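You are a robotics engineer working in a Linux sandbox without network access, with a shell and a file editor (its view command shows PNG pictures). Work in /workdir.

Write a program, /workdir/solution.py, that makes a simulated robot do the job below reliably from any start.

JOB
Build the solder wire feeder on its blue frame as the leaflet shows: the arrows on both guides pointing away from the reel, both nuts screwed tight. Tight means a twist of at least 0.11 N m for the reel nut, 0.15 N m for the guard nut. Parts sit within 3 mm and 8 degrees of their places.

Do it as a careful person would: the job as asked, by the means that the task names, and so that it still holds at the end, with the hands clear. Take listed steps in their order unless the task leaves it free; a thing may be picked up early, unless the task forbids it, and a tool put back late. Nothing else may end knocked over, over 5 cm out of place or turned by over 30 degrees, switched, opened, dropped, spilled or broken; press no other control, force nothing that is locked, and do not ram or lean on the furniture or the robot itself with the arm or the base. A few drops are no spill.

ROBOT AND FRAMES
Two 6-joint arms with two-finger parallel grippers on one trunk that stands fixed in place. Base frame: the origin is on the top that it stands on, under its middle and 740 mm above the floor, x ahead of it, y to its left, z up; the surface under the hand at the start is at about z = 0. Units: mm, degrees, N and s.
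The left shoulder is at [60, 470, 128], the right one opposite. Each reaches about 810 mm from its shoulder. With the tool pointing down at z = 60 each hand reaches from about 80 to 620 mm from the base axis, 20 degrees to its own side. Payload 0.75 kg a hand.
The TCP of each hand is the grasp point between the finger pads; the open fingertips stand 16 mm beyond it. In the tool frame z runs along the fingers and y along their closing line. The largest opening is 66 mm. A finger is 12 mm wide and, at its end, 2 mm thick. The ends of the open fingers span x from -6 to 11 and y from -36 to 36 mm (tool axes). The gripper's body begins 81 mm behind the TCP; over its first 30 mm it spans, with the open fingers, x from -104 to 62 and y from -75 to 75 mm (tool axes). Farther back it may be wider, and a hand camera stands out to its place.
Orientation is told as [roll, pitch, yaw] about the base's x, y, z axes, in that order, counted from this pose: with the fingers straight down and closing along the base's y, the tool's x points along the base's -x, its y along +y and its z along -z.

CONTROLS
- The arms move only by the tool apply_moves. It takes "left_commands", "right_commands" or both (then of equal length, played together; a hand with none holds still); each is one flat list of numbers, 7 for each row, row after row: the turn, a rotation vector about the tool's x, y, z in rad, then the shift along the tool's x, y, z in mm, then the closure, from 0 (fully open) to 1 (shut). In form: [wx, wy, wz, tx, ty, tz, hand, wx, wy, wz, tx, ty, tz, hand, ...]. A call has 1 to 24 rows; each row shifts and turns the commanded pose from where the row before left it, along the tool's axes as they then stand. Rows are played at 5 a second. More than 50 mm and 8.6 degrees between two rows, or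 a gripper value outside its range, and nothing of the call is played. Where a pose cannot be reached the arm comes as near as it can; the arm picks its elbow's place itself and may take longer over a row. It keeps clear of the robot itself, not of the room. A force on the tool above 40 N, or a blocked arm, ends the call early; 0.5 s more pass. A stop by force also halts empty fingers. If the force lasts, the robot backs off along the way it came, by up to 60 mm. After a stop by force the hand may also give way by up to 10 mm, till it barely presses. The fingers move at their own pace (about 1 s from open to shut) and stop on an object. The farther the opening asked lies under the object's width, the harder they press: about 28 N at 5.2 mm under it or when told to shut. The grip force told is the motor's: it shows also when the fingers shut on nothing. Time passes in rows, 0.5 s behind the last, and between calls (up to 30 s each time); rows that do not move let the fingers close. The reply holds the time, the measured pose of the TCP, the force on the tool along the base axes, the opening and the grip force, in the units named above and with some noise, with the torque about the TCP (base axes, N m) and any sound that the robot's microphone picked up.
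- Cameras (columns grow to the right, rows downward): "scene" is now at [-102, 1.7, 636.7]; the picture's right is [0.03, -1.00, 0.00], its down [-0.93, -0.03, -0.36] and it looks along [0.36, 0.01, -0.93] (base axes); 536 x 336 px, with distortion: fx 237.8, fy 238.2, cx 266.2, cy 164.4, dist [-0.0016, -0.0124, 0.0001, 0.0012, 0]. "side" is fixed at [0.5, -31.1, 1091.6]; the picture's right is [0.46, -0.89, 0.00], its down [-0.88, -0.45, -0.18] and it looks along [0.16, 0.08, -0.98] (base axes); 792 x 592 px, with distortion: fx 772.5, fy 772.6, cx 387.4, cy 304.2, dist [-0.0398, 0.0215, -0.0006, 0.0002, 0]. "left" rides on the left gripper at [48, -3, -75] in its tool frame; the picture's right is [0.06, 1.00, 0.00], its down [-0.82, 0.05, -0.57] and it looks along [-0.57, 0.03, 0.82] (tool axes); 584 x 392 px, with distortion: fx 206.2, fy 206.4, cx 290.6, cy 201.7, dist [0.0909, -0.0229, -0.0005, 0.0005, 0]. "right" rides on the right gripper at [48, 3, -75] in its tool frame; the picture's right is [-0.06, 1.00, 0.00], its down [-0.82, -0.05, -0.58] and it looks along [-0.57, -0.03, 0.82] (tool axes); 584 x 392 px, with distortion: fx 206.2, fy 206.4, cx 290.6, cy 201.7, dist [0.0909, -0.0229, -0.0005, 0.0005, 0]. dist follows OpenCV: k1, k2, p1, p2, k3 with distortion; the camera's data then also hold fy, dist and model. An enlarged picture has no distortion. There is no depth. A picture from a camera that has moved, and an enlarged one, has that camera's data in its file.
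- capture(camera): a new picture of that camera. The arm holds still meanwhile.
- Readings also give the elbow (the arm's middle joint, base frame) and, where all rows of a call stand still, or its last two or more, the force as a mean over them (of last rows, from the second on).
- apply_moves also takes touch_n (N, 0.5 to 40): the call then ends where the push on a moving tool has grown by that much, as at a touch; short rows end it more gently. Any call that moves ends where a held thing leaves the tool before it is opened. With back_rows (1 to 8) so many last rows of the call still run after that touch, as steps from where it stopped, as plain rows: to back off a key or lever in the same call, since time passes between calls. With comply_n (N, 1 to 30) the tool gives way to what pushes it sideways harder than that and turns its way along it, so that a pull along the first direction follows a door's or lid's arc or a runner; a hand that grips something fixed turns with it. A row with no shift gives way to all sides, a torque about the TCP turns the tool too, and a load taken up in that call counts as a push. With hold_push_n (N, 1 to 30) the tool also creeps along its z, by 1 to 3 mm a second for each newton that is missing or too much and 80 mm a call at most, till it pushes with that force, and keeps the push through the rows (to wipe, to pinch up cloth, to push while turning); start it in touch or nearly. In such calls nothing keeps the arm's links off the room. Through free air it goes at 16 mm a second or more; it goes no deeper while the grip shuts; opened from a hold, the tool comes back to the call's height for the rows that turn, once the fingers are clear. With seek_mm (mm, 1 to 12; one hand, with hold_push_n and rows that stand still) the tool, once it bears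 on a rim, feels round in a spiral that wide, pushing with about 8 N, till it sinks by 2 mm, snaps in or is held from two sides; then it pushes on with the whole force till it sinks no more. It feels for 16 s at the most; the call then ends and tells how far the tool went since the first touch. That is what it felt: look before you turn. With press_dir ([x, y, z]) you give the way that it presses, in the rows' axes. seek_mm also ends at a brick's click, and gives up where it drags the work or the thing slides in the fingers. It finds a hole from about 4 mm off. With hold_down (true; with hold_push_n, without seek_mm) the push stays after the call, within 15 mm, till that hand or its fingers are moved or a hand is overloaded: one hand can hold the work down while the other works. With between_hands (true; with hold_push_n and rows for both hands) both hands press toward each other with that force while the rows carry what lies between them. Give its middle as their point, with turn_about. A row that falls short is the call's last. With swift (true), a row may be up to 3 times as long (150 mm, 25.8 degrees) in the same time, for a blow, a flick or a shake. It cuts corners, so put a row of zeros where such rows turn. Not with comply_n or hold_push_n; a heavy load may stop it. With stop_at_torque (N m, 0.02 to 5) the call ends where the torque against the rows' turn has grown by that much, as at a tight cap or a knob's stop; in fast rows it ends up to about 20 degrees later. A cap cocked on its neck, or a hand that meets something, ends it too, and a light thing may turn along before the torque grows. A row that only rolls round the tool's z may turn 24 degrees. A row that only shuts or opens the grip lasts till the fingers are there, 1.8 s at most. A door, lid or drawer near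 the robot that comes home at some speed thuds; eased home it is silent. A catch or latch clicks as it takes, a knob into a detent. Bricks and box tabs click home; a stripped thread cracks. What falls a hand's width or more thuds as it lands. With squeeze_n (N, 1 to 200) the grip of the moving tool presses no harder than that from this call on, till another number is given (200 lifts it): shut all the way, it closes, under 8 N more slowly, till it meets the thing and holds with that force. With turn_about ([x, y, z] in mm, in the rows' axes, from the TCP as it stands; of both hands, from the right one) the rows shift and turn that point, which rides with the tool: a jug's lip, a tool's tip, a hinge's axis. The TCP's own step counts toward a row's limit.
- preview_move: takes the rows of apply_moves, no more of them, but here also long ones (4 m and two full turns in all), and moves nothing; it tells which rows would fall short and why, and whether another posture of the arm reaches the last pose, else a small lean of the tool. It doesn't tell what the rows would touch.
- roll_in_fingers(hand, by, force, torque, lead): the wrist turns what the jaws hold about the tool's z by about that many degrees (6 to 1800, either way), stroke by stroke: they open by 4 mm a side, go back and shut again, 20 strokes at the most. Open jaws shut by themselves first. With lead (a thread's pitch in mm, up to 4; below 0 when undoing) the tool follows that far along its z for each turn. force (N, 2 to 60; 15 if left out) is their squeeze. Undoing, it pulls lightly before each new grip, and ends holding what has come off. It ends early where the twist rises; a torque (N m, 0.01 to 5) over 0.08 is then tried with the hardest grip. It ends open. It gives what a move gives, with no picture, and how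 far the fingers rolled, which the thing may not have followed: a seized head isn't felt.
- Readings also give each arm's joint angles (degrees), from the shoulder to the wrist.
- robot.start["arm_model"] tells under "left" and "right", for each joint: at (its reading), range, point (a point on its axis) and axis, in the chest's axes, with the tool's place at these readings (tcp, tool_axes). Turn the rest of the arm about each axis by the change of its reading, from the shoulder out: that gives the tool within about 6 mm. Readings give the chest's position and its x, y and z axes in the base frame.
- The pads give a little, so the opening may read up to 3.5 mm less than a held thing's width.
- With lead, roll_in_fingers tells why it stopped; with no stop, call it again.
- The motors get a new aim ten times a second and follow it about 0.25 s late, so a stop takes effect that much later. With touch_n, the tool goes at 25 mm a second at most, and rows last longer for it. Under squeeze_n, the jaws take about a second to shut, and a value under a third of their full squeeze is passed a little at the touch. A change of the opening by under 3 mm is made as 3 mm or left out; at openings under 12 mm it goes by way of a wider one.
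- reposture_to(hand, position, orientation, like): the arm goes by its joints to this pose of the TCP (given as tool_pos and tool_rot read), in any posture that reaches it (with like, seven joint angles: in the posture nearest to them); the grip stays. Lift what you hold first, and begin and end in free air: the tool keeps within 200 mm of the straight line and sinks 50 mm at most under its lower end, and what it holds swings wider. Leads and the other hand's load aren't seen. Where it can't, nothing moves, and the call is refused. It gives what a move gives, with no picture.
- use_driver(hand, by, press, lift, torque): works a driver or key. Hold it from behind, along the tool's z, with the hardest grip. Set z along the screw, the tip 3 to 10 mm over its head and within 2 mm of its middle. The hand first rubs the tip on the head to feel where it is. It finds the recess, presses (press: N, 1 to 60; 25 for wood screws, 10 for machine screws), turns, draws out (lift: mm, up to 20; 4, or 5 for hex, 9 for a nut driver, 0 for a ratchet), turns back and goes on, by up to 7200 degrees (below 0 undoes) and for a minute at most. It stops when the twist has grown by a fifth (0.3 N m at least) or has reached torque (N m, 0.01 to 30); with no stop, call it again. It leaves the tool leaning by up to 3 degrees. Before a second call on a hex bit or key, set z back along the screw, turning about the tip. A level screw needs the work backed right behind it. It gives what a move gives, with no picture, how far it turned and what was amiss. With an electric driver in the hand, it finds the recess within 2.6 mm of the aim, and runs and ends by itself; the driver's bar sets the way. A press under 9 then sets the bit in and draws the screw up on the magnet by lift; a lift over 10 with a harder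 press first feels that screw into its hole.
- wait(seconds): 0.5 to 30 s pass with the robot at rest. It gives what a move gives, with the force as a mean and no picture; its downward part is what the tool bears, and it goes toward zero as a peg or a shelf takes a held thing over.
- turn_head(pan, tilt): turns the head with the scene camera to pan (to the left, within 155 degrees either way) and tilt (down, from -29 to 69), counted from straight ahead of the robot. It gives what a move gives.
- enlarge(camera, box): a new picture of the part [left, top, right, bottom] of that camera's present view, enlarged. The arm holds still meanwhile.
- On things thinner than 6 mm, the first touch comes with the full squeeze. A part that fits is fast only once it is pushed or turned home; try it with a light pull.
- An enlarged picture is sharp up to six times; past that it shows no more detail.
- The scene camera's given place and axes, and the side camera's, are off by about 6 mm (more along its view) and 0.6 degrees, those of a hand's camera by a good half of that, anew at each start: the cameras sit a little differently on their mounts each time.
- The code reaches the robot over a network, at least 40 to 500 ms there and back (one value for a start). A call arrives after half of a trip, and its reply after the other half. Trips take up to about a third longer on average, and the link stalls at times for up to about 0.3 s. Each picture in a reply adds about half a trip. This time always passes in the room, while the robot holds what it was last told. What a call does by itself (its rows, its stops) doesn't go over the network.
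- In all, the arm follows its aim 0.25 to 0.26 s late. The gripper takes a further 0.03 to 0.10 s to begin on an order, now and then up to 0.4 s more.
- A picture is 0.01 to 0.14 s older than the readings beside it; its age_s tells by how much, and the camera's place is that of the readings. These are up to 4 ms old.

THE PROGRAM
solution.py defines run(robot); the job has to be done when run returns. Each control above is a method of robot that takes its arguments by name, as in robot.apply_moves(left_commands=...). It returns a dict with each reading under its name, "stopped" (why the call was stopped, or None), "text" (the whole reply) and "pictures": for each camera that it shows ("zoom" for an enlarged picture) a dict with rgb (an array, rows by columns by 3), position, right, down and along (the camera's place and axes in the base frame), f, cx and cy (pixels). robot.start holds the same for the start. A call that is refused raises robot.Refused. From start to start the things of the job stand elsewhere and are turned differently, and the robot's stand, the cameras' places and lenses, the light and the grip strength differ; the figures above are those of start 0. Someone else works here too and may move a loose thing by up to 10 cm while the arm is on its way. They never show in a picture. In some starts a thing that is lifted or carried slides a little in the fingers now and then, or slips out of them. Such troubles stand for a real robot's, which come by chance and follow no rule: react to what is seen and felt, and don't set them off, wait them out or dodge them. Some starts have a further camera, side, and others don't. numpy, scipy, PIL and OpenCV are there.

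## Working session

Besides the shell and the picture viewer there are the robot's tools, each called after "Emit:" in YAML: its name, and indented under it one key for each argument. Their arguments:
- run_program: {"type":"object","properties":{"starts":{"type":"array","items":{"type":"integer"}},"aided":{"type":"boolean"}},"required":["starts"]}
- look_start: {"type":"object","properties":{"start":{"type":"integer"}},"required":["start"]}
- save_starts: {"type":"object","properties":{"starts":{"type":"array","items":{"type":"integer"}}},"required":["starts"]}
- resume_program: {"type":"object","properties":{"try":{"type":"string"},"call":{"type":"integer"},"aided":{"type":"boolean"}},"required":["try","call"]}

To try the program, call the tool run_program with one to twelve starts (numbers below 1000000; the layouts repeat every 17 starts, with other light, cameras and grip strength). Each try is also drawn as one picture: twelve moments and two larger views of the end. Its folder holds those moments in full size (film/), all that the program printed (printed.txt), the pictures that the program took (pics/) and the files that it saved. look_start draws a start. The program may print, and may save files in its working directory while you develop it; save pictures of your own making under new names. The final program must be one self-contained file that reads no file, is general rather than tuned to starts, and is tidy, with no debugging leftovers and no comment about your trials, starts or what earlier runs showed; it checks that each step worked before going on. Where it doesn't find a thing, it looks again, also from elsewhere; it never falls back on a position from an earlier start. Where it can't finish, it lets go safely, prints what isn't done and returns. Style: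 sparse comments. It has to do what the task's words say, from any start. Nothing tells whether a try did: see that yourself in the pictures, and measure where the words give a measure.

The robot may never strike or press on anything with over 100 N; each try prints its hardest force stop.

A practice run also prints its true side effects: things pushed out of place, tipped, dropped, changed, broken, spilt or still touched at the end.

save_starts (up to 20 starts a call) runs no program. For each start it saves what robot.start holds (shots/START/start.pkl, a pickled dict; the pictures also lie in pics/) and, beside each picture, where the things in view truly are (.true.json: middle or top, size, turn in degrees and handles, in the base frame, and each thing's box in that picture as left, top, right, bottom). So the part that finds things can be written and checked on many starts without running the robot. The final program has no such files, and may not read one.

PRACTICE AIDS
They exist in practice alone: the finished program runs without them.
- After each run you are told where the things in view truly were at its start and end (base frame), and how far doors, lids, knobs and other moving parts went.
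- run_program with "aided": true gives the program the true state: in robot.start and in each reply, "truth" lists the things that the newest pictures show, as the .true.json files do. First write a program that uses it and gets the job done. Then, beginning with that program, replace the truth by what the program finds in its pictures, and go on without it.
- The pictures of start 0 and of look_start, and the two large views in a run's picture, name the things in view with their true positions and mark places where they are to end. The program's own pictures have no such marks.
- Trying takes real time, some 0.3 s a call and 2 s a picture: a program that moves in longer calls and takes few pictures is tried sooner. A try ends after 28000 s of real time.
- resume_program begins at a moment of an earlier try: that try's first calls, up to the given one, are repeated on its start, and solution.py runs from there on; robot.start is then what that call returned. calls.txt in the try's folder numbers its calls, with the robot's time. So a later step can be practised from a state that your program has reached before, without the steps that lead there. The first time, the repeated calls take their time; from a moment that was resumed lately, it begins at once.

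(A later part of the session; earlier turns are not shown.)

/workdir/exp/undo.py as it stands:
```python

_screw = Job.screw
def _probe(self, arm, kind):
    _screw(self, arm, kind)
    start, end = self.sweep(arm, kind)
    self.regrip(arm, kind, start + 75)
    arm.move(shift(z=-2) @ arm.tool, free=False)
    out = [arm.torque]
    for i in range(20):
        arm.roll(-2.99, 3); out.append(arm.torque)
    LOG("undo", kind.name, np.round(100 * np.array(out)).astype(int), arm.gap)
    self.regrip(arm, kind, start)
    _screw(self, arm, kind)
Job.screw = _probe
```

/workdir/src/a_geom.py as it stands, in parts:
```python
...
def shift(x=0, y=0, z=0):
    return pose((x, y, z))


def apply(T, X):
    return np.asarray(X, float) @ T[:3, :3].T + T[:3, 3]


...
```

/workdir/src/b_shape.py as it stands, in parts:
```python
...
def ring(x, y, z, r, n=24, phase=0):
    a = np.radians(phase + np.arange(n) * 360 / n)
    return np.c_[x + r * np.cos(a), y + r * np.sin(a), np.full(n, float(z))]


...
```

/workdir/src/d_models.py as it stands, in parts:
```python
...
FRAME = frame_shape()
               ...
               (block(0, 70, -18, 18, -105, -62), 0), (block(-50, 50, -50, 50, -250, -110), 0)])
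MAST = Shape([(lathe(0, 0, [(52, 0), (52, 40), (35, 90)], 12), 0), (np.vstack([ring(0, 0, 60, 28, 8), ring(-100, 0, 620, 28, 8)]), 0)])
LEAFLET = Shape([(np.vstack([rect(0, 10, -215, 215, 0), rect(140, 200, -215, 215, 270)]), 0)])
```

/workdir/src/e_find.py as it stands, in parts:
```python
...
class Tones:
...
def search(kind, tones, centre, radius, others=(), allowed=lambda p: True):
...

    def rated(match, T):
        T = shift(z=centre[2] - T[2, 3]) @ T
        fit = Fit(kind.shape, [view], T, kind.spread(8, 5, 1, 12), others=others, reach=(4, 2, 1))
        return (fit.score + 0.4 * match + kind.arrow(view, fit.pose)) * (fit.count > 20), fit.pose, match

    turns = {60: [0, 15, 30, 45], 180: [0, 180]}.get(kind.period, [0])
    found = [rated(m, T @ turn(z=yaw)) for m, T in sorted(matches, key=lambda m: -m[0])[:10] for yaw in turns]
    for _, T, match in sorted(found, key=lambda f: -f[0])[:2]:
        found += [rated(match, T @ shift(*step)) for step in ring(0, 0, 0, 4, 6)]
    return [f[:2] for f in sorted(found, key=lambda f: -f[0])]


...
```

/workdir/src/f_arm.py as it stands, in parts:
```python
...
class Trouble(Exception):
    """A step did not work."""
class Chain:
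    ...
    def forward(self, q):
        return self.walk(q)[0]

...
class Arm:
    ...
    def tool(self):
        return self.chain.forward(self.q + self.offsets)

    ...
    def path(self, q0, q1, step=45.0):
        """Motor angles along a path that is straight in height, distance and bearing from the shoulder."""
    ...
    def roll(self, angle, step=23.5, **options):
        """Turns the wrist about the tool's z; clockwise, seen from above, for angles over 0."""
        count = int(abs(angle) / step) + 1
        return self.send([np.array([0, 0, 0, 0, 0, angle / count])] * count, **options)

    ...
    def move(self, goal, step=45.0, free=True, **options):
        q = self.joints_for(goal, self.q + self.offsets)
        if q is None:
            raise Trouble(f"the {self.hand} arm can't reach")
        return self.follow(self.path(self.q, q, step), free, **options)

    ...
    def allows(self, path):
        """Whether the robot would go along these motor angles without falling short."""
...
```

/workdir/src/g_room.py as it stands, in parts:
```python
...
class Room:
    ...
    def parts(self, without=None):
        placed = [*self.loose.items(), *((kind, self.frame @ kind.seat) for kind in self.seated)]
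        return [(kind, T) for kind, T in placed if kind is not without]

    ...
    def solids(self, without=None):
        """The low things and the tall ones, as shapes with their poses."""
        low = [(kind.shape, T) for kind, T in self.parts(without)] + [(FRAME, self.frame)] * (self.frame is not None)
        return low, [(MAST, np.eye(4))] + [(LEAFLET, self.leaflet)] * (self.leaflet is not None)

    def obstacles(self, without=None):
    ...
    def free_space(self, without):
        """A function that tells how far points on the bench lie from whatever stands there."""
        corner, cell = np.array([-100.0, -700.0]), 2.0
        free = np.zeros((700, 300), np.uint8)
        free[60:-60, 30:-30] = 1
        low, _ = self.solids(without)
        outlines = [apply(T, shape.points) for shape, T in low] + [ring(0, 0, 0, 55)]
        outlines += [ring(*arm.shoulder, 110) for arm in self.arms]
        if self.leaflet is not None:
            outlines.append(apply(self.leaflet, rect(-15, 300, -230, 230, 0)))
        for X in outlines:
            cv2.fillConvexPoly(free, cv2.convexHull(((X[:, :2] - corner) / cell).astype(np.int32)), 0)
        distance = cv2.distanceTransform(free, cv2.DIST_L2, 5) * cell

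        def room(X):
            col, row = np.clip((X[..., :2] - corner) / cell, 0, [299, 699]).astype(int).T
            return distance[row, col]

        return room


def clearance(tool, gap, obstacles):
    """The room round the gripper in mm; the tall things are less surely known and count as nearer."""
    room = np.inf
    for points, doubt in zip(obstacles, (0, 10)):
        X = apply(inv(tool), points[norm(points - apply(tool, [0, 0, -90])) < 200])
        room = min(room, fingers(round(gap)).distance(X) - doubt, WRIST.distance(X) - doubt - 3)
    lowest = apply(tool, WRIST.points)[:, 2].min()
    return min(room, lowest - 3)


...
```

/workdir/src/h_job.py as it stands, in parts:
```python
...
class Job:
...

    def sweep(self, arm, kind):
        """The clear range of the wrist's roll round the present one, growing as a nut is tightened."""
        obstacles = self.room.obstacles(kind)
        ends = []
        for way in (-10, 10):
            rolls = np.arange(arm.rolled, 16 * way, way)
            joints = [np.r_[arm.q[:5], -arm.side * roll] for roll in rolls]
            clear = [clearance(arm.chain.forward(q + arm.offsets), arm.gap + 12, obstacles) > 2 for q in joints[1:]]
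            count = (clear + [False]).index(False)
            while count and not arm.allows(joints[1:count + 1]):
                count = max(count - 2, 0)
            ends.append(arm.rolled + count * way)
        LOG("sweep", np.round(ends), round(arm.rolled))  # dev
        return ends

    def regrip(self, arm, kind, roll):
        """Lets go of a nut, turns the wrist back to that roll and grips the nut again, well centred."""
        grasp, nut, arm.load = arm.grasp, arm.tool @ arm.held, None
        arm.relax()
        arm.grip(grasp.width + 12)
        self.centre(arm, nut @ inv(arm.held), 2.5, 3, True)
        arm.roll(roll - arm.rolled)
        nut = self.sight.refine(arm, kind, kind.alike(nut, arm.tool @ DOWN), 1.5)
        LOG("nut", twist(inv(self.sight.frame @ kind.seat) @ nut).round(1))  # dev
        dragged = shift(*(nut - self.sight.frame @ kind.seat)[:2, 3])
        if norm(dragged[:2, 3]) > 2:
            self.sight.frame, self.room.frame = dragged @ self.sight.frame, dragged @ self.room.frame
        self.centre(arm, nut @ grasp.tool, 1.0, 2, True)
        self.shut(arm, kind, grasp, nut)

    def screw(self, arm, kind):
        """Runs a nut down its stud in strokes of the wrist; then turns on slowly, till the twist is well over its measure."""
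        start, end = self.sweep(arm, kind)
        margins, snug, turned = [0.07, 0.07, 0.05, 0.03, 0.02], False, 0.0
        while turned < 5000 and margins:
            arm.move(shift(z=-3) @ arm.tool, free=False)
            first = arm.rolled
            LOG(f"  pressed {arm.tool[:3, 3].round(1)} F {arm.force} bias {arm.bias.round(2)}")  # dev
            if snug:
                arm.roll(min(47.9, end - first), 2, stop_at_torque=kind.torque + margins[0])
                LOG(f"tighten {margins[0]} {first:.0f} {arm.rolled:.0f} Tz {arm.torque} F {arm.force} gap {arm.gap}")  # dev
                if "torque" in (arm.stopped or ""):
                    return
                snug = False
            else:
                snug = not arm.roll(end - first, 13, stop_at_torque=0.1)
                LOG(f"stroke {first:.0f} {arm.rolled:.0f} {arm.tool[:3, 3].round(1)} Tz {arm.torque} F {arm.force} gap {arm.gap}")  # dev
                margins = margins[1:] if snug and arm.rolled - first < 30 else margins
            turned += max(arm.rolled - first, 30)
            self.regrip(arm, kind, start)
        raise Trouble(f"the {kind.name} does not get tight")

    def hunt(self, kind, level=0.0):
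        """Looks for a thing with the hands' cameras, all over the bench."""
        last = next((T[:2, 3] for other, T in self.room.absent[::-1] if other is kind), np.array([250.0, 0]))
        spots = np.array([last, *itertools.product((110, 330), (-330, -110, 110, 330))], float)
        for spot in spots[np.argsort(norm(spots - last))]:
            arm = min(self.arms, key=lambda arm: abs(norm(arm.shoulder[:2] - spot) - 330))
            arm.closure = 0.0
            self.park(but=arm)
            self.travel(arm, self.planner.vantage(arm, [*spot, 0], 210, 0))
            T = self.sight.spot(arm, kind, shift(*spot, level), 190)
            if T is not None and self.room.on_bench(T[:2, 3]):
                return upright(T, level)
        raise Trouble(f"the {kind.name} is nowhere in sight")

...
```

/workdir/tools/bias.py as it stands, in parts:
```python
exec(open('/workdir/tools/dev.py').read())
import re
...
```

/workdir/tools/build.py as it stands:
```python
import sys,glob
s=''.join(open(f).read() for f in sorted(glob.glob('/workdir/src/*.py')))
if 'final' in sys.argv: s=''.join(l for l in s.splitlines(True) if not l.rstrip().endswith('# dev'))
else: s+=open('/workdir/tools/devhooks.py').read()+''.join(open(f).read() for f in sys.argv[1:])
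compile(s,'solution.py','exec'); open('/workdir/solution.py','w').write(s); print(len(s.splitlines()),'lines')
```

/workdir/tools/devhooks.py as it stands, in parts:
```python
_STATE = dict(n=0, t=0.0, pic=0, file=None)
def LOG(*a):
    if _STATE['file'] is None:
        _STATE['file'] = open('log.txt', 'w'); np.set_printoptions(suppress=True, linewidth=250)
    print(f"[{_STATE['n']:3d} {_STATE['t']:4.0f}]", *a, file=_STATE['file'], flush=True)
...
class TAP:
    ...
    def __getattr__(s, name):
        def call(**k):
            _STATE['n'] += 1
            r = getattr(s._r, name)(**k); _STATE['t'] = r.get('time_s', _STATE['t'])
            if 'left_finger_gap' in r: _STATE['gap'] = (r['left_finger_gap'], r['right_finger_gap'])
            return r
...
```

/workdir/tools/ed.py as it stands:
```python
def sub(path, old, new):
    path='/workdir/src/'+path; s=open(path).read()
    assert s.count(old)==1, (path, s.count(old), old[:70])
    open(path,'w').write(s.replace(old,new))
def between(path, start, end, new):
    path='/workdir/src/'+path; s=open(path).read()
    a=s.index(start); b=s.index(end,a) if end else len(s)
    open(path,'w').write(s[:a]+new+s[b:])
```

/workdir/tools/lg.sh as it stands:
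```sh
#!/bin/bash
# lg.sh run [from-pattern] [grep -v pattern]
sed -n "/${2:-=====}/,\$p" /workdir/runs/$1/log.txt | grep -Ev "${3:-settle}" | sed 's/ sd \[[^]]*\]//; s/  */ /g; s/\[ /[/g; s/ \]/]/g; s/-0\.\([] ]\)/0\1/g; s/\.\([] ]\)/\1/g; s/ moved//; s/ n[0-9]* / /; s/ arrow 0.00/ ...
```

```bash
cd /workdir && cut -c11-200 runs/025_start9/log.txt | awk '{k=$1$2$3; printf "%s%s", (k!=p?"\n"k" ":""), $4":"$6":"($7=="ok"?"ok":"X")" "; p=k}'; echo; grep -v " ok" runs/025_start9/log.txt | sed -n '1p;10p;20p' | cut -c1-330
```

```text
parkedleftjump [2.2:0.7:X 
parkedrightjump [:-1.1:X 
(106,6,108) -150:3.3:ok -120:-8.5:ok -90:-16.7:ok -60:0.6:ok -30:-2.8:ok 0:6.0:ok 30:3.3:ok 60:13.0:ok 90:10.9:ok 120:12.0:ok 150:-2.7:ok 
(90,6,108) -150:-7.8:ok -120:-12.0:ok -90:-30.5:ok -60:-10.7:ok -30:-6.9:ok 0:-7.8:ok 30:-7.9:ok 60:-0.8:ok 90:-2.9:ok 120:1.4:ok 150:-6.8:ok 
(75,6,108) -150:-17.1:ok -120:-15.7:ok -90:-37.5:X -60:-20.5:ok -30:-19.3:ok 0:-19.7:ok 30:-17.1:ok 60:-8.3:ok 90:-15.0:ok 120:-9.1:ok 150:-19.2:ok 
(60,6,108) -150:-25.7:X -120:-20.2:ok -90:-35.0:X -60:-30.1:ok -30:-27.5:ok 0:-31.4:X 30:-25.7:X 60:-13.7:ok 90:-25.0:ok 120:-19.9:ok 150:-27.4:ok 
(70,-70,108) -150:-19.5:ok -120:-27.8:ok -90:2.7:ok -60:-10.7:ok -30:-4.4:ok 0:-1.9:ok 30:-1.8:ok 60:1.3:ok 90:8.3:ok 120:-10.7:ok 150:-4.4:ok 
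(40,80,108) -150:-19.8:ok -120:-16.8:ok -90:-11.8:ok -60:-27.7:X -30:-37.9:X 0:-10.0:ok 30:-19.9:ok 60:-16.9:ok 90:-11.8:ok 120:-6.8:ok 150:-10.6:ok 
(90,6,30) -150:-14.9:X -120:-17.6:ok -90:-40.0:X -60:-17.3:ok -30:-15.1:X 0:-19.3:X 30:-14.9:X 60:-11.0:ok 90:-14.4:ok 120:-11.0:ok 150:-15.1:X 
(110,6,30) -150:-1.7:ok -120:-13.3:ok -90:-25.3:X -60:-3.6:ok -30:-7.4:ok 0:-2.6:ok 30:-1.7:ok 60:-6.0:ok 90:-7.8:ok 120:-4.6:ok 150:-7.4:ok 
[  4    7] parked left jump [2.2 2.  0.7 0.1 1.1 0.1] drift [ 0.4  0.5 -0.4] bias [-0.7 -0.2 -0.7  0.2  0.2 -0.6]
[ 73   10] (90, 6, 30) -150 model -14.9 left hand would fall short: row 13 (row 13: the arm would meet the robot's body; short by 9.0 mm and 0.0 degrees; no clear posture reaches the last pose from here; it does with the tool turned by [-17.0, 25.0, 0.0] degrees about the base axes)
```

```bash
cd /workdir && cat > /tmp/e1.py <<'E'
import sys; sys.path.insert(0,'/workdir/tools')
from ed import *
sub('d_models.py','np.vstack([ring(0, 0, 60, 28, 8), ring(-100, 0, 620, 28, 8)])','np.vstack([ring(0, 0, 60, 22, 8), ring(-100, 0, 620, 22, 8)])')
sub('g_room.py','''        """The low things and the tall ones, as shapes with their poses."""
        low = [(kind.shape, T) for kind, T in self.parts(without)] + [(FRAME, self.frame)] * (self.frame is not None)
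        return low, [(MAST, np.eye(4))] + [(LEAFLET, self.leaflet)] * (self.leaflet is not None)
''','''        """The things whose places are well known, and the leaflet, as shapes with their poses."""
        known = [(kind.shape, T) for kind, T in self.parts(without)] + [(FRAME, self.frame)] * (self.frame is not None)
        return known + [(MAST, np.eye(4))], [(LEAFLET, self.leaflet)] * (self.leaflet is not None)
''')
sub('g_room.py','''        low, _ = self.solids(without)
        outlines = [apply(T, shape.points) for shape, T in low] + [ring(0, 0, 0, 55)]
''','''        outlines = [apply(T, shape.points) for shape, T in self.solids(without)[0]]
''')
sub('g_room.py','the tall things are less surely known and count as nearer','the leaflet is less surely known and counts as nearer')
between('h_job.py','    def sweep(self, arm, kind):','    def regrip(','''    def sweep(self, arm, kind):
        """The clear range of the wrist's roll round the present one, growing as a nut is tightened."""
        obstacles = self.room.obstacles(kind)
        for least in (2, -3, -8):
            ends = []
            for way in (-10, 10):
                joints = [np.r_[arm.q[:5], -arm.side * roll] for roll in np.arange(arm.rolled + way, 16 * way, way)]
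                clear = [clearance(arm.chain.forward(q + arm.offsets), arm.gap + 12, obstacles) > least for q in joints]
                count = (clear + [False]).index(False)
                while count and not arm.allows(joints[:count]):
                    count = max(count - 2, 0)
                ends.append(arm.rolled + count * way)
            LOG("sweep", np.round(ends), round(arm.rolled))  # dev
            if ends[1] - ends[0] > 75:
                return ends
        raise Trouble(f"there is no room to turn the {kind.name}")

''')
between('h_job.py','    def screw(self, arm, kind):','    def hunt(','''    def screw(self, arm, kind):
        """Runs a nut down its stud in strokes of the wrist; then turns on slowly, till the twist is well over its measure."""
        start, end = self.sweep(arm, kind)
        margins, snug, turned = [0.07, 0.07, 0.05, 0.03, 0.02], False, 0.0
        while turned < 4000 and margins:
            arm.move(shift(z=-3) @ arm.tool, free=False)
            first = arm.rolled
            LOG(f"  pressed {arm.tool[:3, 3].round(1)} F {arm.force} bias {arm.bias.round(2)}")  # dev
            if snug:
                arm.roll(47.9, 2, stop_at_torque=kind.torque + margins[0])
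                LOG(f"tighten {margins[0]} {first:.0f} {arm.rolled:.0f} Tz {arm.torque} F {arm.force} gap {arm.gap}")  # dev
                if "torque" in (arm.stopped or ""):
                    arm.roll(24, 3)
                    LOG(f"extra {arm.rolled:.0f} Tz {arm.torque} F {arm.force} gap {arm.gap}")  # dev
                    return
                snug = False
            else:
                snug = not arm.roll(end - first, 13, stop_at_torque=0.1)
                LOG(f"stroke {first:.0f} {arm.rolled:.0f} {arm.tool[:3, 3].round(1)} Tz {arm.torque} F {arm.force} gap {arm.gap}")  # dev
                margins = margins[1:] if snug and arm.rolled - first < 30 else margins
            turned += max(arm.rolled - first, 80)
            self.regrip(arm, kind, start)
        raise Trouble(f"the {kind.name} does not get tight")

''')
E
cat tools/ed.py; python3 /tmp/e1.py
python3 - <<'E'
s=open('/workdir/tools/devhooks.py').read()
s=s.replace("            _STATE['n'] += 1\n","            _STATE['n'] += 1\n            if _STATE['n'] > 1700: raise s.Refused('out of practice time')\n")
open('/workdir/tools/devhooks.py','w').write(s)
E
for s in 2 6 8; do echo == $s; W=140 tools/lg.sh 024_start$s "calibrated" | grep -E "=====|TROUBLE|seat |check|plan|STOP|LOST|sweep" | grep -v "STOP.*torque" | awk '{printf "%s | ", $0} /check/{print ""}' | sed 's/\[[0-9]* [0-9]*\] //g' | cut -c1-330; done
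```

```text
def sub(path, old, new):
    path='/workdir/src/'+path; s=open(path).read()
    assert s.count(old)==1, (path, s.count(old), old[:70])
    open(path,'w').write(s.replace(old,new))
def between(path, start, end, new):
    path='/workdir/src/'+path; s=open(path).read()
    a=s.index(start); b=s.index(end,a) if end else len(s)
    open(path,'w').write(s[:a]+new+s[b:])
== 2
===== pinch lever | plan left g15 cost 26.3 q6 [19, -49] to | plan left g0 cost 6.4 q6 [4, 66]  | TROUBLE the pinch lever is not where it was | plan left g0 cost 5.8 q6 [8, 66]  | seat [0.2 0.1 -0.8 0.7 0 -0.1] | check pinch lever 0.69 [0 0.2 -0.8 0.1 0 0.1] | 
===== pinch roller | plan left g0 cost 16.2 q6 [55, -23]  | seat [-0.1 0.4 0 0.2 -0.1 0.1] | check pinch roller 0.75 [0.5 0.4 0.2 0.1 -0.1 0] | 
===== drive roller | plan right g1 cost 16.1 q6 [9, -16]  | seat [0.1 -0.3 0.1 0.1 -0.4 -0.1] | check drive roller 0.59 [0 0.1 0.3 -0.2 0 0.1] | 
===== inlet guide | plan right g1 cost 13.5 q6 [-50, -111]  | seat [0.5 0.5 1.3 0 0 0] | check inlet guide 0.82 [0.4 0.2 0.9 -0.2 -0.1 -0.1] arrow 0.20 | 
===== outlet guide | plan left g0 cost 10.7 q6 [14, 63]  | seat [0.2 0.5 -0.4 -0.1 0.2 0.2] | check outlet guide 0.61 [0.2 0.4 0.5 0 0 0.2] arrow 0.20 | 
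===== roller guard | plan right g0 cost 14.0 q6 [122, 62]  | seat [0.1 0.4 -0.3 0.2 0.1 0.2] | check roller guard 0.66 [0.7 0.3 -0.4 -0.8 0.4 0.5] | 
===== guard nut | plan right g0 cost 9.9 q6 [80, 108]  | seat [0.1 -0.4 6.4 0.5 0.2 0] | sweep [-152 158] 108 | sweep [-157 153] -127 | sweep [-156 154] -156 | check guard nut 0.60 [-0.4 0.1 -0.3 0.1 -0.4 0] | 
===== cork brake disc | plan left g0 cost 8.9 q6 [-39, -133]  | seat [-0.3 0.3 0.6 -0.3 -2.6 0.2] | check cork brake disc 0.71 [-0.3 0.3 1.4 1.1 1.5 0] | 
===== wire reel | plan left g0 cost 6.4 q6 [-46, -118]  | seat [-0.5 0.2 0 0 0 0.1] | check wire reel 0.71 [-0.1 -0.4 0.1 0 0 0] | 
===== reel nut | plan left g0 cost 12.9 q6 [7, -118]  | seat [0.2 0.3 7.1 0 0.3 -0.1] | sweep [-152 158] 118 | sweep [-157 153] -137 | sweep [-157 153] -157 | check reel nut 0.61 [0.2 0.6 -0.9 0.1 0 0] | 
== 6
===== pinch lever | plan left g1 cost 7.3 q6 [-108, -21]  | seat [-0.3 0.2 -0.8 0.2 -1.2 -0.3] | check pinch lever 0.71 [0 0.1 -0.7 -0.7 -0.7 -0.1] | 
===== pinch roller | plan right g0 cost 27.8 q6 [-16, 81] to [120 -90] | plan left g0 cost 19.7 q6 [40, 66]  | seat [0.1 0.1 -0.1 -0.1 0 -0.2] | check pinch roller 0.71 [-0.2 0 0.4 0.3 -0.1 0] | 
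===== drive roller | plan right g2 cost 27.2 q6 [28, -18] to [120 -90] | plan left g1 cost 19.3 q6 [45, 53]  | seat [0.5 0.1 0 0.2 0 -0.1] | check drive roller 0.65 [0.1 -0.2 0.4 0.1 -0.1 -0.1] | 
===== inlet guide | plan left g1 cost 12.8 q6 [-20, -23]  | seat [0.3 0.1 0.8 -0.1 0 0.3] | check inlet guide 0.87 [0.4 0.2 1 -0.2 -0.2 -0.2] arrow 0.20 | 
===== outlet guide | plan right g1 cost 24.9 q6 [67, 20] to [130 -80] | plan left g0 cost 17.0 q6 [-36, 151]  | seat [-0.3 0.3 0.2 0 0.2 0.1] | check outlet guide 0.66 [-0.5 0.5 1 0.5 0.1 0.1] arrow 0.20 | 
===== roller guard | plan right g1 cost 25.9 q6 [-28, 140] to [139 -63] | TROUBLE the roller guard is not where it was | check roller guard 0.20 [-0.4 0.8 -7.8 0.6 2.6 -0.4] | 
check roller guard 0.14 [0.4 -0.7 -0.8 -0.7 -1 -0.8] | 
check roller guard 0.21 [0.6 1.2 -0.1 3.3 -3.9 -2.1] | 
plan right g1 cost 26.1 q6 [-28, 140] to [139 -63] | plan left g1 cost 15.0 q6 [23, -31]  | seat [0.3 0.2 0.2 -1.1 -0.3 0.1] | check roller guard 0.68 [0 0 1.1 -1.5 -1.3 0.1] | 
===== guard nut | plan right g0 cost 23.6 q6 [1, 82] to [120 -90] | plan left g0 cost 15.5 q6 [41, 89]  | seat [1.3 0.5 4.7 0.1 1 0.3] | sweep [-159 151] -89 | sweep [-158 152] -138 | sweep [-157 153] -157 | check guard nut 0.58 [5.9 0.2 -2.2 2.9 3.9 0] | 
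===== cork brake disc | plan left g0 cost 7.9 q6 [-69, -49]  | seat [0.8 0.2 1.2 -1.1 -2.4 -0.1] | check cork brake disc 0.72 [-0.3 -0.1 1.6 0.7 1.4 0] | 
===== wire reel | plan left g0 cost 4.9 q6 [-48, -33]  | seat [-0.3 -0.1 0.7 -0.4 -0.2 0.1] | check wire reel 0.74 [-0.2 -0.3 0.4 -0.1 0.1 0] | 
===== reel nut | plan left g0 cost 11.6 q6 [79, -33]  | seat [0.5 -0.6 6.9 0.6 -0.3 0.1] | sweep [-157 153] 33 | sweep [-157 153] -147 | sweep [-156 154] -156 | check reel nut 0.56 [0.6 -0.1 -0.9 -0.6 -0.2 0] | 
== 8
===== pinch lever | plan left g11 cost 1.0 q6 [-24, 26] to | plan left g1 cost 7.2 q6 [43, -45]  | seat [-0.3 0.5 -0.7 -0.1 -0.1 0.1] | check pinch lever 0.71 [-0.2 0.2 -1 -0.6 -1.2 0.1] | 
===== pinch roller | plan right g0 cost 24.8 q6 [-69, -16] to | TROUBLE the pinch roller is not where it was | plan left g1 cost 27.8 q6 [66, 7] to | plan left g0 cost 12.4 q6 [4, 43]  | seat [-0.7 -0.5 -0.4 0.3 0.1 -0.2] | check pinch roller 0.78 [-0.1 1.1 0.1 0.1 -0.1 0] | 
===== drive roller | plan right g2 cost 22.9 q6 [32, 79] to | plan left g2 cost 14.4 q6 [39, 51]  | seat [0.2 -0.1 0 0 0 -0.1] | check drive roller 0.72 [0.1 0.4 0.4 0.5 0.1 0] | 
===== inlet guide | plan right g1 cost 25.6 q6 [-4, -86] to [280 -320] | plan right g0 cost 20.0 q6 [93, 2]  | seat [0 0.2 0.4 0 -0.1 0.1] | check inlet guide 0.87 [0 0.1 0.9 -0.1 0 0.1] arrow 0.20 | 
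===== outlet guide | plan right g1 cost 24.6 q6 [141, -91] to | plan left g0 cost 13.2 q6 [30, 127]  | seat [0.2 0.6 -0.3 0.2 0.2 0] | check outlet guide 0.72 [-0.1 0.6 1 0.2 0.3 0.6] arrow 0.20 | 
===== roller guard | plan right g0 cost 24.3 q6 [52, 150] to | plan left g0 cost 15.2 q6 [-29, 127]  | seat [0.5 0 -0.8 -1 0.5 0.5] | check roller guard 0.78 [-0.1 -0.2 -0.4 0 0 -0.1] | 
===== guard nut | plan right g0 cost 18.7 q6 [2, 63] to [140 -70] | plan left g0 cost 11.7 q6 [51, 68]  | seat [0.9 0.2 4.5 0.3 0.6 0.4] | sweep [-159 151] -69 | sweep [-154 156] -144 | sweep [-153 157] -153 | check guard nut 0.69 [-0.5 -0.2 -0.2 0.5 0.5 0] | 
===== cork brake disc | plan left g0 cost 7.0 q6 [-34, -66]  | seat [0.3 0.2 0.6 -0.6 -1.8 0.2] | check cork brake disc 0.76 [-0.3 -0.2 1.5 1 1.5 0] | 
===== wire reel | plan left g0 cost 5.0 q6 [-53, -51]  | seat [-0.5 -0.4 0.3 -0.1 -0.2 0] | check wire reel 0.76 [0.3 0 0.3 0 0.3 0] | 
===== reel nut | plan left g0 cost 9.1 q6 [-34, -52]  | seat [0.3 -0.5 7.1 0 -0.9 0.1] | sweep [-160 150] 50 | sweep [-155 155] -155 | sweep [-155 155] -155 | check reel nut 0.56 [0.1 -0.2 -0.6 1.7 -0.1 0] | 
```

```bash
cd /workdir && W=150 tools/lg.sh 024_start6 "===== roller guard" "settle|centre|sink" | head -32;  W=150 tools/lg.sh 024_start6 "===== guard nut" "settle|centre|sink" | grep -B6 -A1 "check guard nut"; ls runs/024_start6/v* | sed 's/.*\///' | awk -F_ '{n=substr($1,2)+0; if ((n>480&&n<540)||(n>728&&n<740)) printf "%s ", $0}'
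```

```text
[415 517] ===== roller guard
[417 523] parked left jump [1.1 0.9 -1.9 -0.9 -1 2.2] drift [0.7 0.3 -0.5] bias [0.1 -0.4 -0.4 0 0.2 0]
[428 524] unseen []
[430 524] plan right g1 cost 25.9 q6 [-28, 140] to [139 -63]
[432 539] spot [(0.41, array([19., 0., -1]))]
[432 539] TROUBLE the roller guard is not where it was
[434 544] parked right jump [1.2 -0.6 -2.7 -0.9 -1.6 -0.9] drift [0.9 -0.3 0.5] bias [0 -0.3 -0.3 0.2 0.1 0.2]
[445 545] unseen ['roller guard']
[448 559] frame 0.61/0.61 [-0.6 -1 0 0.2 -0.1 0.1]
[448 559] check roller guard 0.20 [-0.4 0.8 -7.8 0.6 2.6 -0.4]
[451 562] frame 0.63/0.55 [0.6 -0.3 0.3 0.2 0.1 0]
[451 562] check roller guard 0.14 [0.4 -0.7 -0.8 -0.7 -1 -0.8]
[454 568] frame 0.57/0.52 [-0.7 0.4 -0.1 -0.3 0.2 0]
[454 568] check roller guard 0.21 [0.6 1.2 -0.1 3.3 -3.9 -2.1]
[456 574] parked left jump [-0.5 1.2 -1.1 -0.7 -0.7 2.1] drift [1.1 0.2 -0.4] bias [-0.1 -0.1 -0.7 0 0.3 0]
[458 576] spot [(0.86, array([4., 9., -2]))]
[460 576] plan right g1 cost 26.1 q6 [-28, 140] to [139 -63]
[462 581] spot [(0.8, array([-0., 0., -1]))]
[464 583] refine 0.68 [0.3 -0.9 1.2 -0.2 -0.5 0.5] z -0.1
[466 585] refine 0.70 [-0.1 -0.2 0.3 -0.1 0.3 0] z 0.2
[469 588] gripped gap 17.3 of 18, [0.4 1.4 4.9]
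[471 590] held 0.59 [0.2 0.1 -0.5 -0.1 -0.2 0] gap 17.3
[474 596] held 0.60 [-0.2 -0.2 4.3 -0.1 2.1 -0.2] gap 17.3
[477 600] put down [-0.3 0.1 -0.4 0 0.1 0] [0.9 -2.2 11.1]
[479 602] released z 25.8 F [0.3 2.7 0]
[482 609] parked right jump [1.2 -0.5 -2.1 -1 -1.4 -1.3] drift [0.7 -0.3 0.4] bias [-0.1 -0.4 -0.5 0.1 0 -0.2]
[493 610] unseen ['roller guard']
[495 610] plan left g1 cost 15.0 q6 [23, -31] 
[497 626] spot [(0.93, array([-5., -2., -1]))]
[501 631] refine 0.71 [0.6 -0.1 1.3 -0.4 -0.1 -0.2] z 0.3
[504 634] refine 0.73 [-0.2 0 0.5 -0.3 0.2 0] z 0.8
[507 638] gripped gap 17.3 of 18, [-0.5 6.1 0.7]
[728 929] gripped gap 24.6 of 25.4, [-0.6 1.2 0.6]
[729 930] pressed [290.8 88.4 100.1] F [-1.3 0.1 10.1] bias [-0.02 0.01 -0.09 0.17 0.06 -0.53]
[730 934] STOP stopped in row 9 (left hand): the torque grew by the amount asked; the commanded pose is now the measured one [0.3 -1.8 -8.9 0.8 0.8 -3
[730 934] tighten 0.07 -158 -141 Tz -0.1 F [-2.1 2.2 -0.2] gap 24.6
[732 936] released z 99.8 F [-0.2 2 0.2]
[735 937] frame 0.67/0.51 [-5.2 -0.1 2 -1 -0.9 -0.6]
[735 937] check guard nut 0.58 [5.9 0.2 -2.2 2.9 3.9 0]
[735 937] ===== cork brake disc
v493_survey.jpg v497_spot.jpg v501_refine.jpg v504_refine.jpg v509_held.jpg v511_held.jpg v512_frame.jpg v514_held.jpg v515_frame.jpg v517_held.jpg v518_frame.jpg v522_held.jpg v528_held.jpg v529_frame.jpg v534_check.jpg v534_frame.jpg v735_check.jpg v735_frame.jpg 
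```

```bash
cd /workdir && cat tools/mont.py | head -20; r=runs/024_start6; python3 tools/mont.py /tmp/m.png 2 1.0 $r/v432_spot.jpg $r/v462_spot.jpg $r/v458_spot.jpg $r/v735_check.jpg; python3 tools/mont.py /tmp/m2.png 1 1.0 $r/v735_frame.jpg
```

```text
import sys
from PIL import Image, ImageDraw
def mont(files,out,cols=3,scale=1.0,label=True):
    ims=[Image.open(f).convert('RGB') if isinstance(f,str) else Image.fromarray(f) for f in files]
    w=int(max(i.width for i in ims)*scale);h=int(max(i.height for i in ims)*scale)
    rows=(len(ims)+cols-1)//cols
    W=Image.new('RGB',(w*cols,h*rows))
    for k,(im,f) in enumerate(zip(ims,files)):
        s=min(w/im.width,h/im.height)
        im=im.resize((int(im.width*s),int(im.height*s)),Image.LANCZOS)
        if label and isinstance(f,str): ImageDraw.Draw(im).text((3,3),f.split('/')[-1],fill=(255,255,0))
        W.paste(im,((k%cols)*w,(k//cols)*h))
    W.save(out)
if __name__=='__main__':
    mont(sys.argv[4:],sys.argv[1],int(sys.argv[2]),float(sys.argv[3]))
```

View /tmp/m.png

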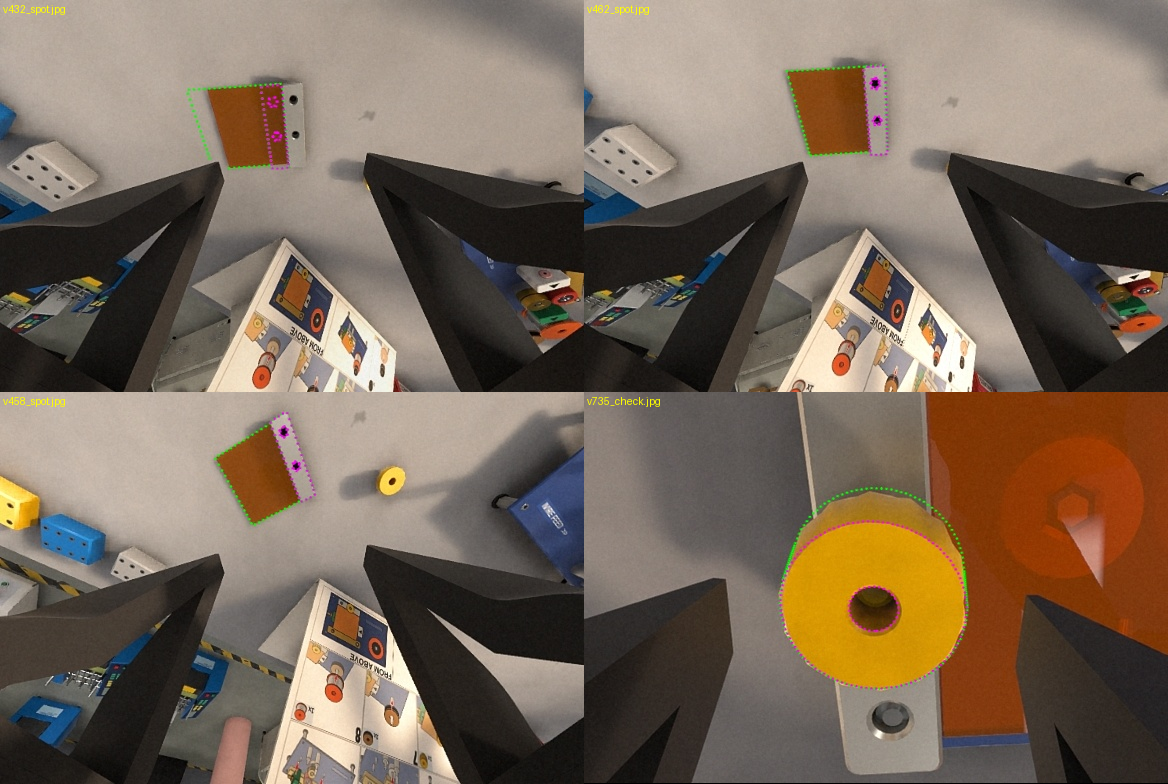

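View /tmp/m2.png

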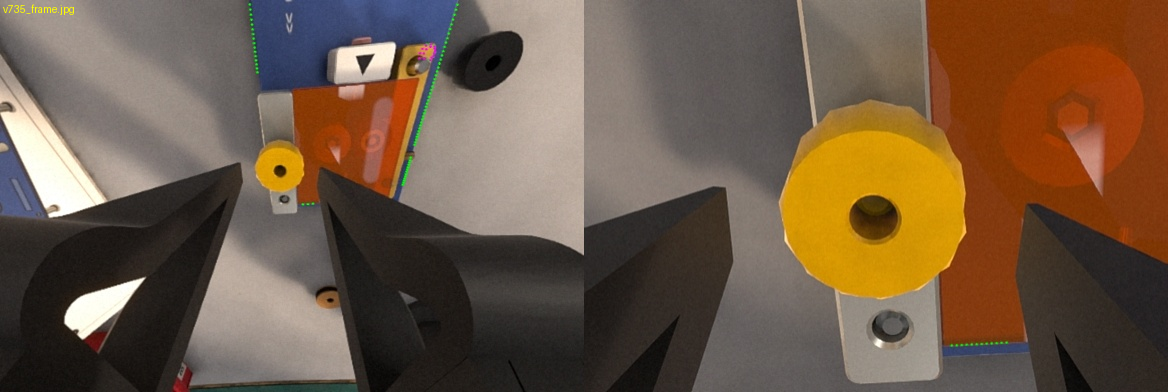

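```bash
cd /workdir && cat > /tmp/e2.py <<'E'
import sys; sys.path.insert(0,'/workdir/tools')
from ed import *
sub('e_find.py','''    for _, T, match in sorted(found, key=lambda f: -f[0])[:2]:
        found += [rated(match, T @ shift(*step)) for step in ring(0, 0, 0, 4, 6)]
''','''    for steps in [ring(0, 0, 0, 16, 4)] * (kind.size > 45) + [ring(0, 0, 0, 4, 6)]:
        for _, T, match in sorted(found, key=lambda f: -f[0])[:2]:
            found += [rated(match, T @ shift(*step)) for step in steps]
''')
E
python3 /tmp/e2.py; python3 tools/build.py exp/undo.py; for r in runs/02[0-4]_*; do grep -A1 -H "spot" $r/log.txt | grep -v "^--" | awk '/spot/{s=$0; getline n; split(s,a,"\\(\\(|\\[\\("); q=substr(a[2],1,4)+0; if (q<0.88) print s, (n~/TROUBLE/?"T":"")}' | sed 's/runs.//; s/.log.txt//; s/  */ /g'; done | head -50; cat tools/dev.py | head -60
```

```text
1697 lines
022_start0:[533 566] spot [] T
022_start0:[557 593] spot [(0.77, array([ 41., 170., -6.]))] 
022_start1:[559 688] spot [] T
022_start1:[585 722] spot [] 
022_start1:[589 726] spot [] 
022_start1:[593 732] spot [] 
022_start1:[597 741] spot [(0.8, array([-105., -57., -2.]))] 
022_start1:[601 751] spot [] T
022_start1:[625 782] spot [] 
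022_start1:[631 794] spot [] T
022_start3:[213 248] spot [(0.87, array([ 2., 6., -4.]))] 
022_start5:[238 286] spot [(0.85, array([ 7., 4., -7.]))] 
023_start0:[188 238] spot [(0.86, array([-9., -0., -6.]))] 
023_start0:[327 367] spot [(0.85, array([ 1., 2., -8.]))] 
023_start3:[320 394] spot [(0.87, array([ 1., 1., -4.]))] 
024_start6:[245 331] spot [(0.83, array([-6., -3., -1.]))] 
024_start6:[432 539] spot [(0.41, array([19., 0., -1.]))] T
024_start6:[458 576] spot [(0.86, array([ 4., 9., -2.]))] 
024_start6:[462 581] spot [(0.8, array([-0., 0., -1.]))] 
import sys,json,pickle,glob,os,time
sys.path.insert(0,'/workdir/tools')
for _f in sorted(glob.glob('/workdir/src/*.py')):
    exec(compile(open(_f).read(),_f,'exec'))
from PIL import Image
from mont import mont
np.set_printoptions(precision=2,suppress=True,linewidth=170)
def loadpic(path):
    path=path.replace('.png','')
    d=json.load(open(path+'.json')); d['rgb']=np.array(Image.open(path+'.png').convert('RGB')); return d
def loadview(path):
    v=View(loadpic(path)); v.name=path; return v
def draw(view,items,scale=2,crop=None):
    im=cv2.resize(view.rgb.astype(np.uint8),None,fx=scale,fy=scale,interpolation=cv2.INTER_CUBIC)
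    for it in items:
        shape,T=it[:2]; oth=it[2] if len(it)>2 else ()
        t=Trace(shape,T,view,oth,spacing=3.0)
        for (u,v),s in zip(t.uv,t.solid):
            cv2.circle(im,(int(((u+.5)*scale-.5)*16),int(((v+.5)*scale-.5)*16)),12,(0,255,0) if s>=0 else (255,0,255),-1,cv2.LINE_AA,4)
    if crop is not None: im=im[int(crop[1]*scale):int(crop[3]*scale),int(crop[0]*scale):int(crop[2]*scale)]
    return im
import importlib.util as _iu
class _PM: pass
pm={k:v for k,v in globals().items() if not k.startswith('__')}
exec(open('/workdir/tools/pmodels.py').read(),pm)
def mount_of(hand):
    s=1 if hand=='left' else -1
    R=np.array([[.06*s,.998,0],[-.817,.049*s,-.575],[-.574,.035*s,.818]]).T
    return pose((48,-3*s,-75),Rotation.from_matrix(R).as_matrix())
def bundle(model,P,free,groups,sched=(2,1.2,.8,.6,.5,.5),psig=3.0,verbose=True):
    """groups: dicts views,T,others,(spread,axes,prior)"""
    P=dict(P);P0=dict(P);nf=len(free)
    pts=lambda P: np.vstack([v for grp in model(P) for v,_ in grp])
    for mm in sched:
        sh=Shape(*model(P)); V0=sh.points
        dV=np.array([(pts({**P,k:P[k]+.01})-V0)/.01 for k in free]) if nf else np.zeros((0,)+V0.shape)
        for g in groups:
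            g['tr']=[t for t in (Trace(sh,g['T'],v,g.get('others',())) for v in g['views']) if len(t.uv)>3]
            for t in g['tr']:
                t.reach=float(np.clip(mm*np.median(t.px_per_mm),2,40)); t.search(t.reach*1.5)
                t.dl=dV[:,t.i]*(1-t.t[:,None])+dV[:,t.j]*t.t[:,None]
        for narrow in (.7,.5,.35):
            n=nf+6*len(groups);H=np.zeros((n,n));b=np.zeros(n)
            H[:nf,:nf]=np.eye(nf)/psig**2; b[:nf]=[(P0[k]-P[k])/psig**2 for k in free]
            for gi,g in enumerate(groups):
                ix=np.r_[np.arange(nf),nf+6*gi+np.arange(6)]
                g.setdefault('prior',g['T'].copy()); A=g['prior']
                S=1/np.square(np.array(g.get('spread',[20,20,20,10,10,10.])))
                H[ix[nf:],ix[nf:]]+=S; b[ix[nf:]]-=S*twist(inv(A)@g['T'])
                for t in g['tr']:
                    gap,merit=t.match(g['T'],max(t.reach*narrow,.8))
                    Jp=t.jacobian(g['T'],g['T'])
                    J=np.c_[np.einsum('knc,nc->nk',t.dl,Jp[:,:3]),Jp]
                    w=.25*merit*t.weight/(.3**2+(.12*t.px_per_mm)**2)
                    H[np.ix_(ix,ix)]+=J.T@(J*w[:,None]); b[ix]+=J.T@(w*gap)
            d=np.linalg.solve(H,b)
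            for k,x in zip(free,d): P[k]+=x
            for gi,g in enumerate(groups):
                g['T']=g['T']@untwist(d[nf+6*gi:nf+6*gi+6])
                for t in g['tr']: t.local=t.local+np.einsum('k,knc->nc',d[:nf],t.dl)
```

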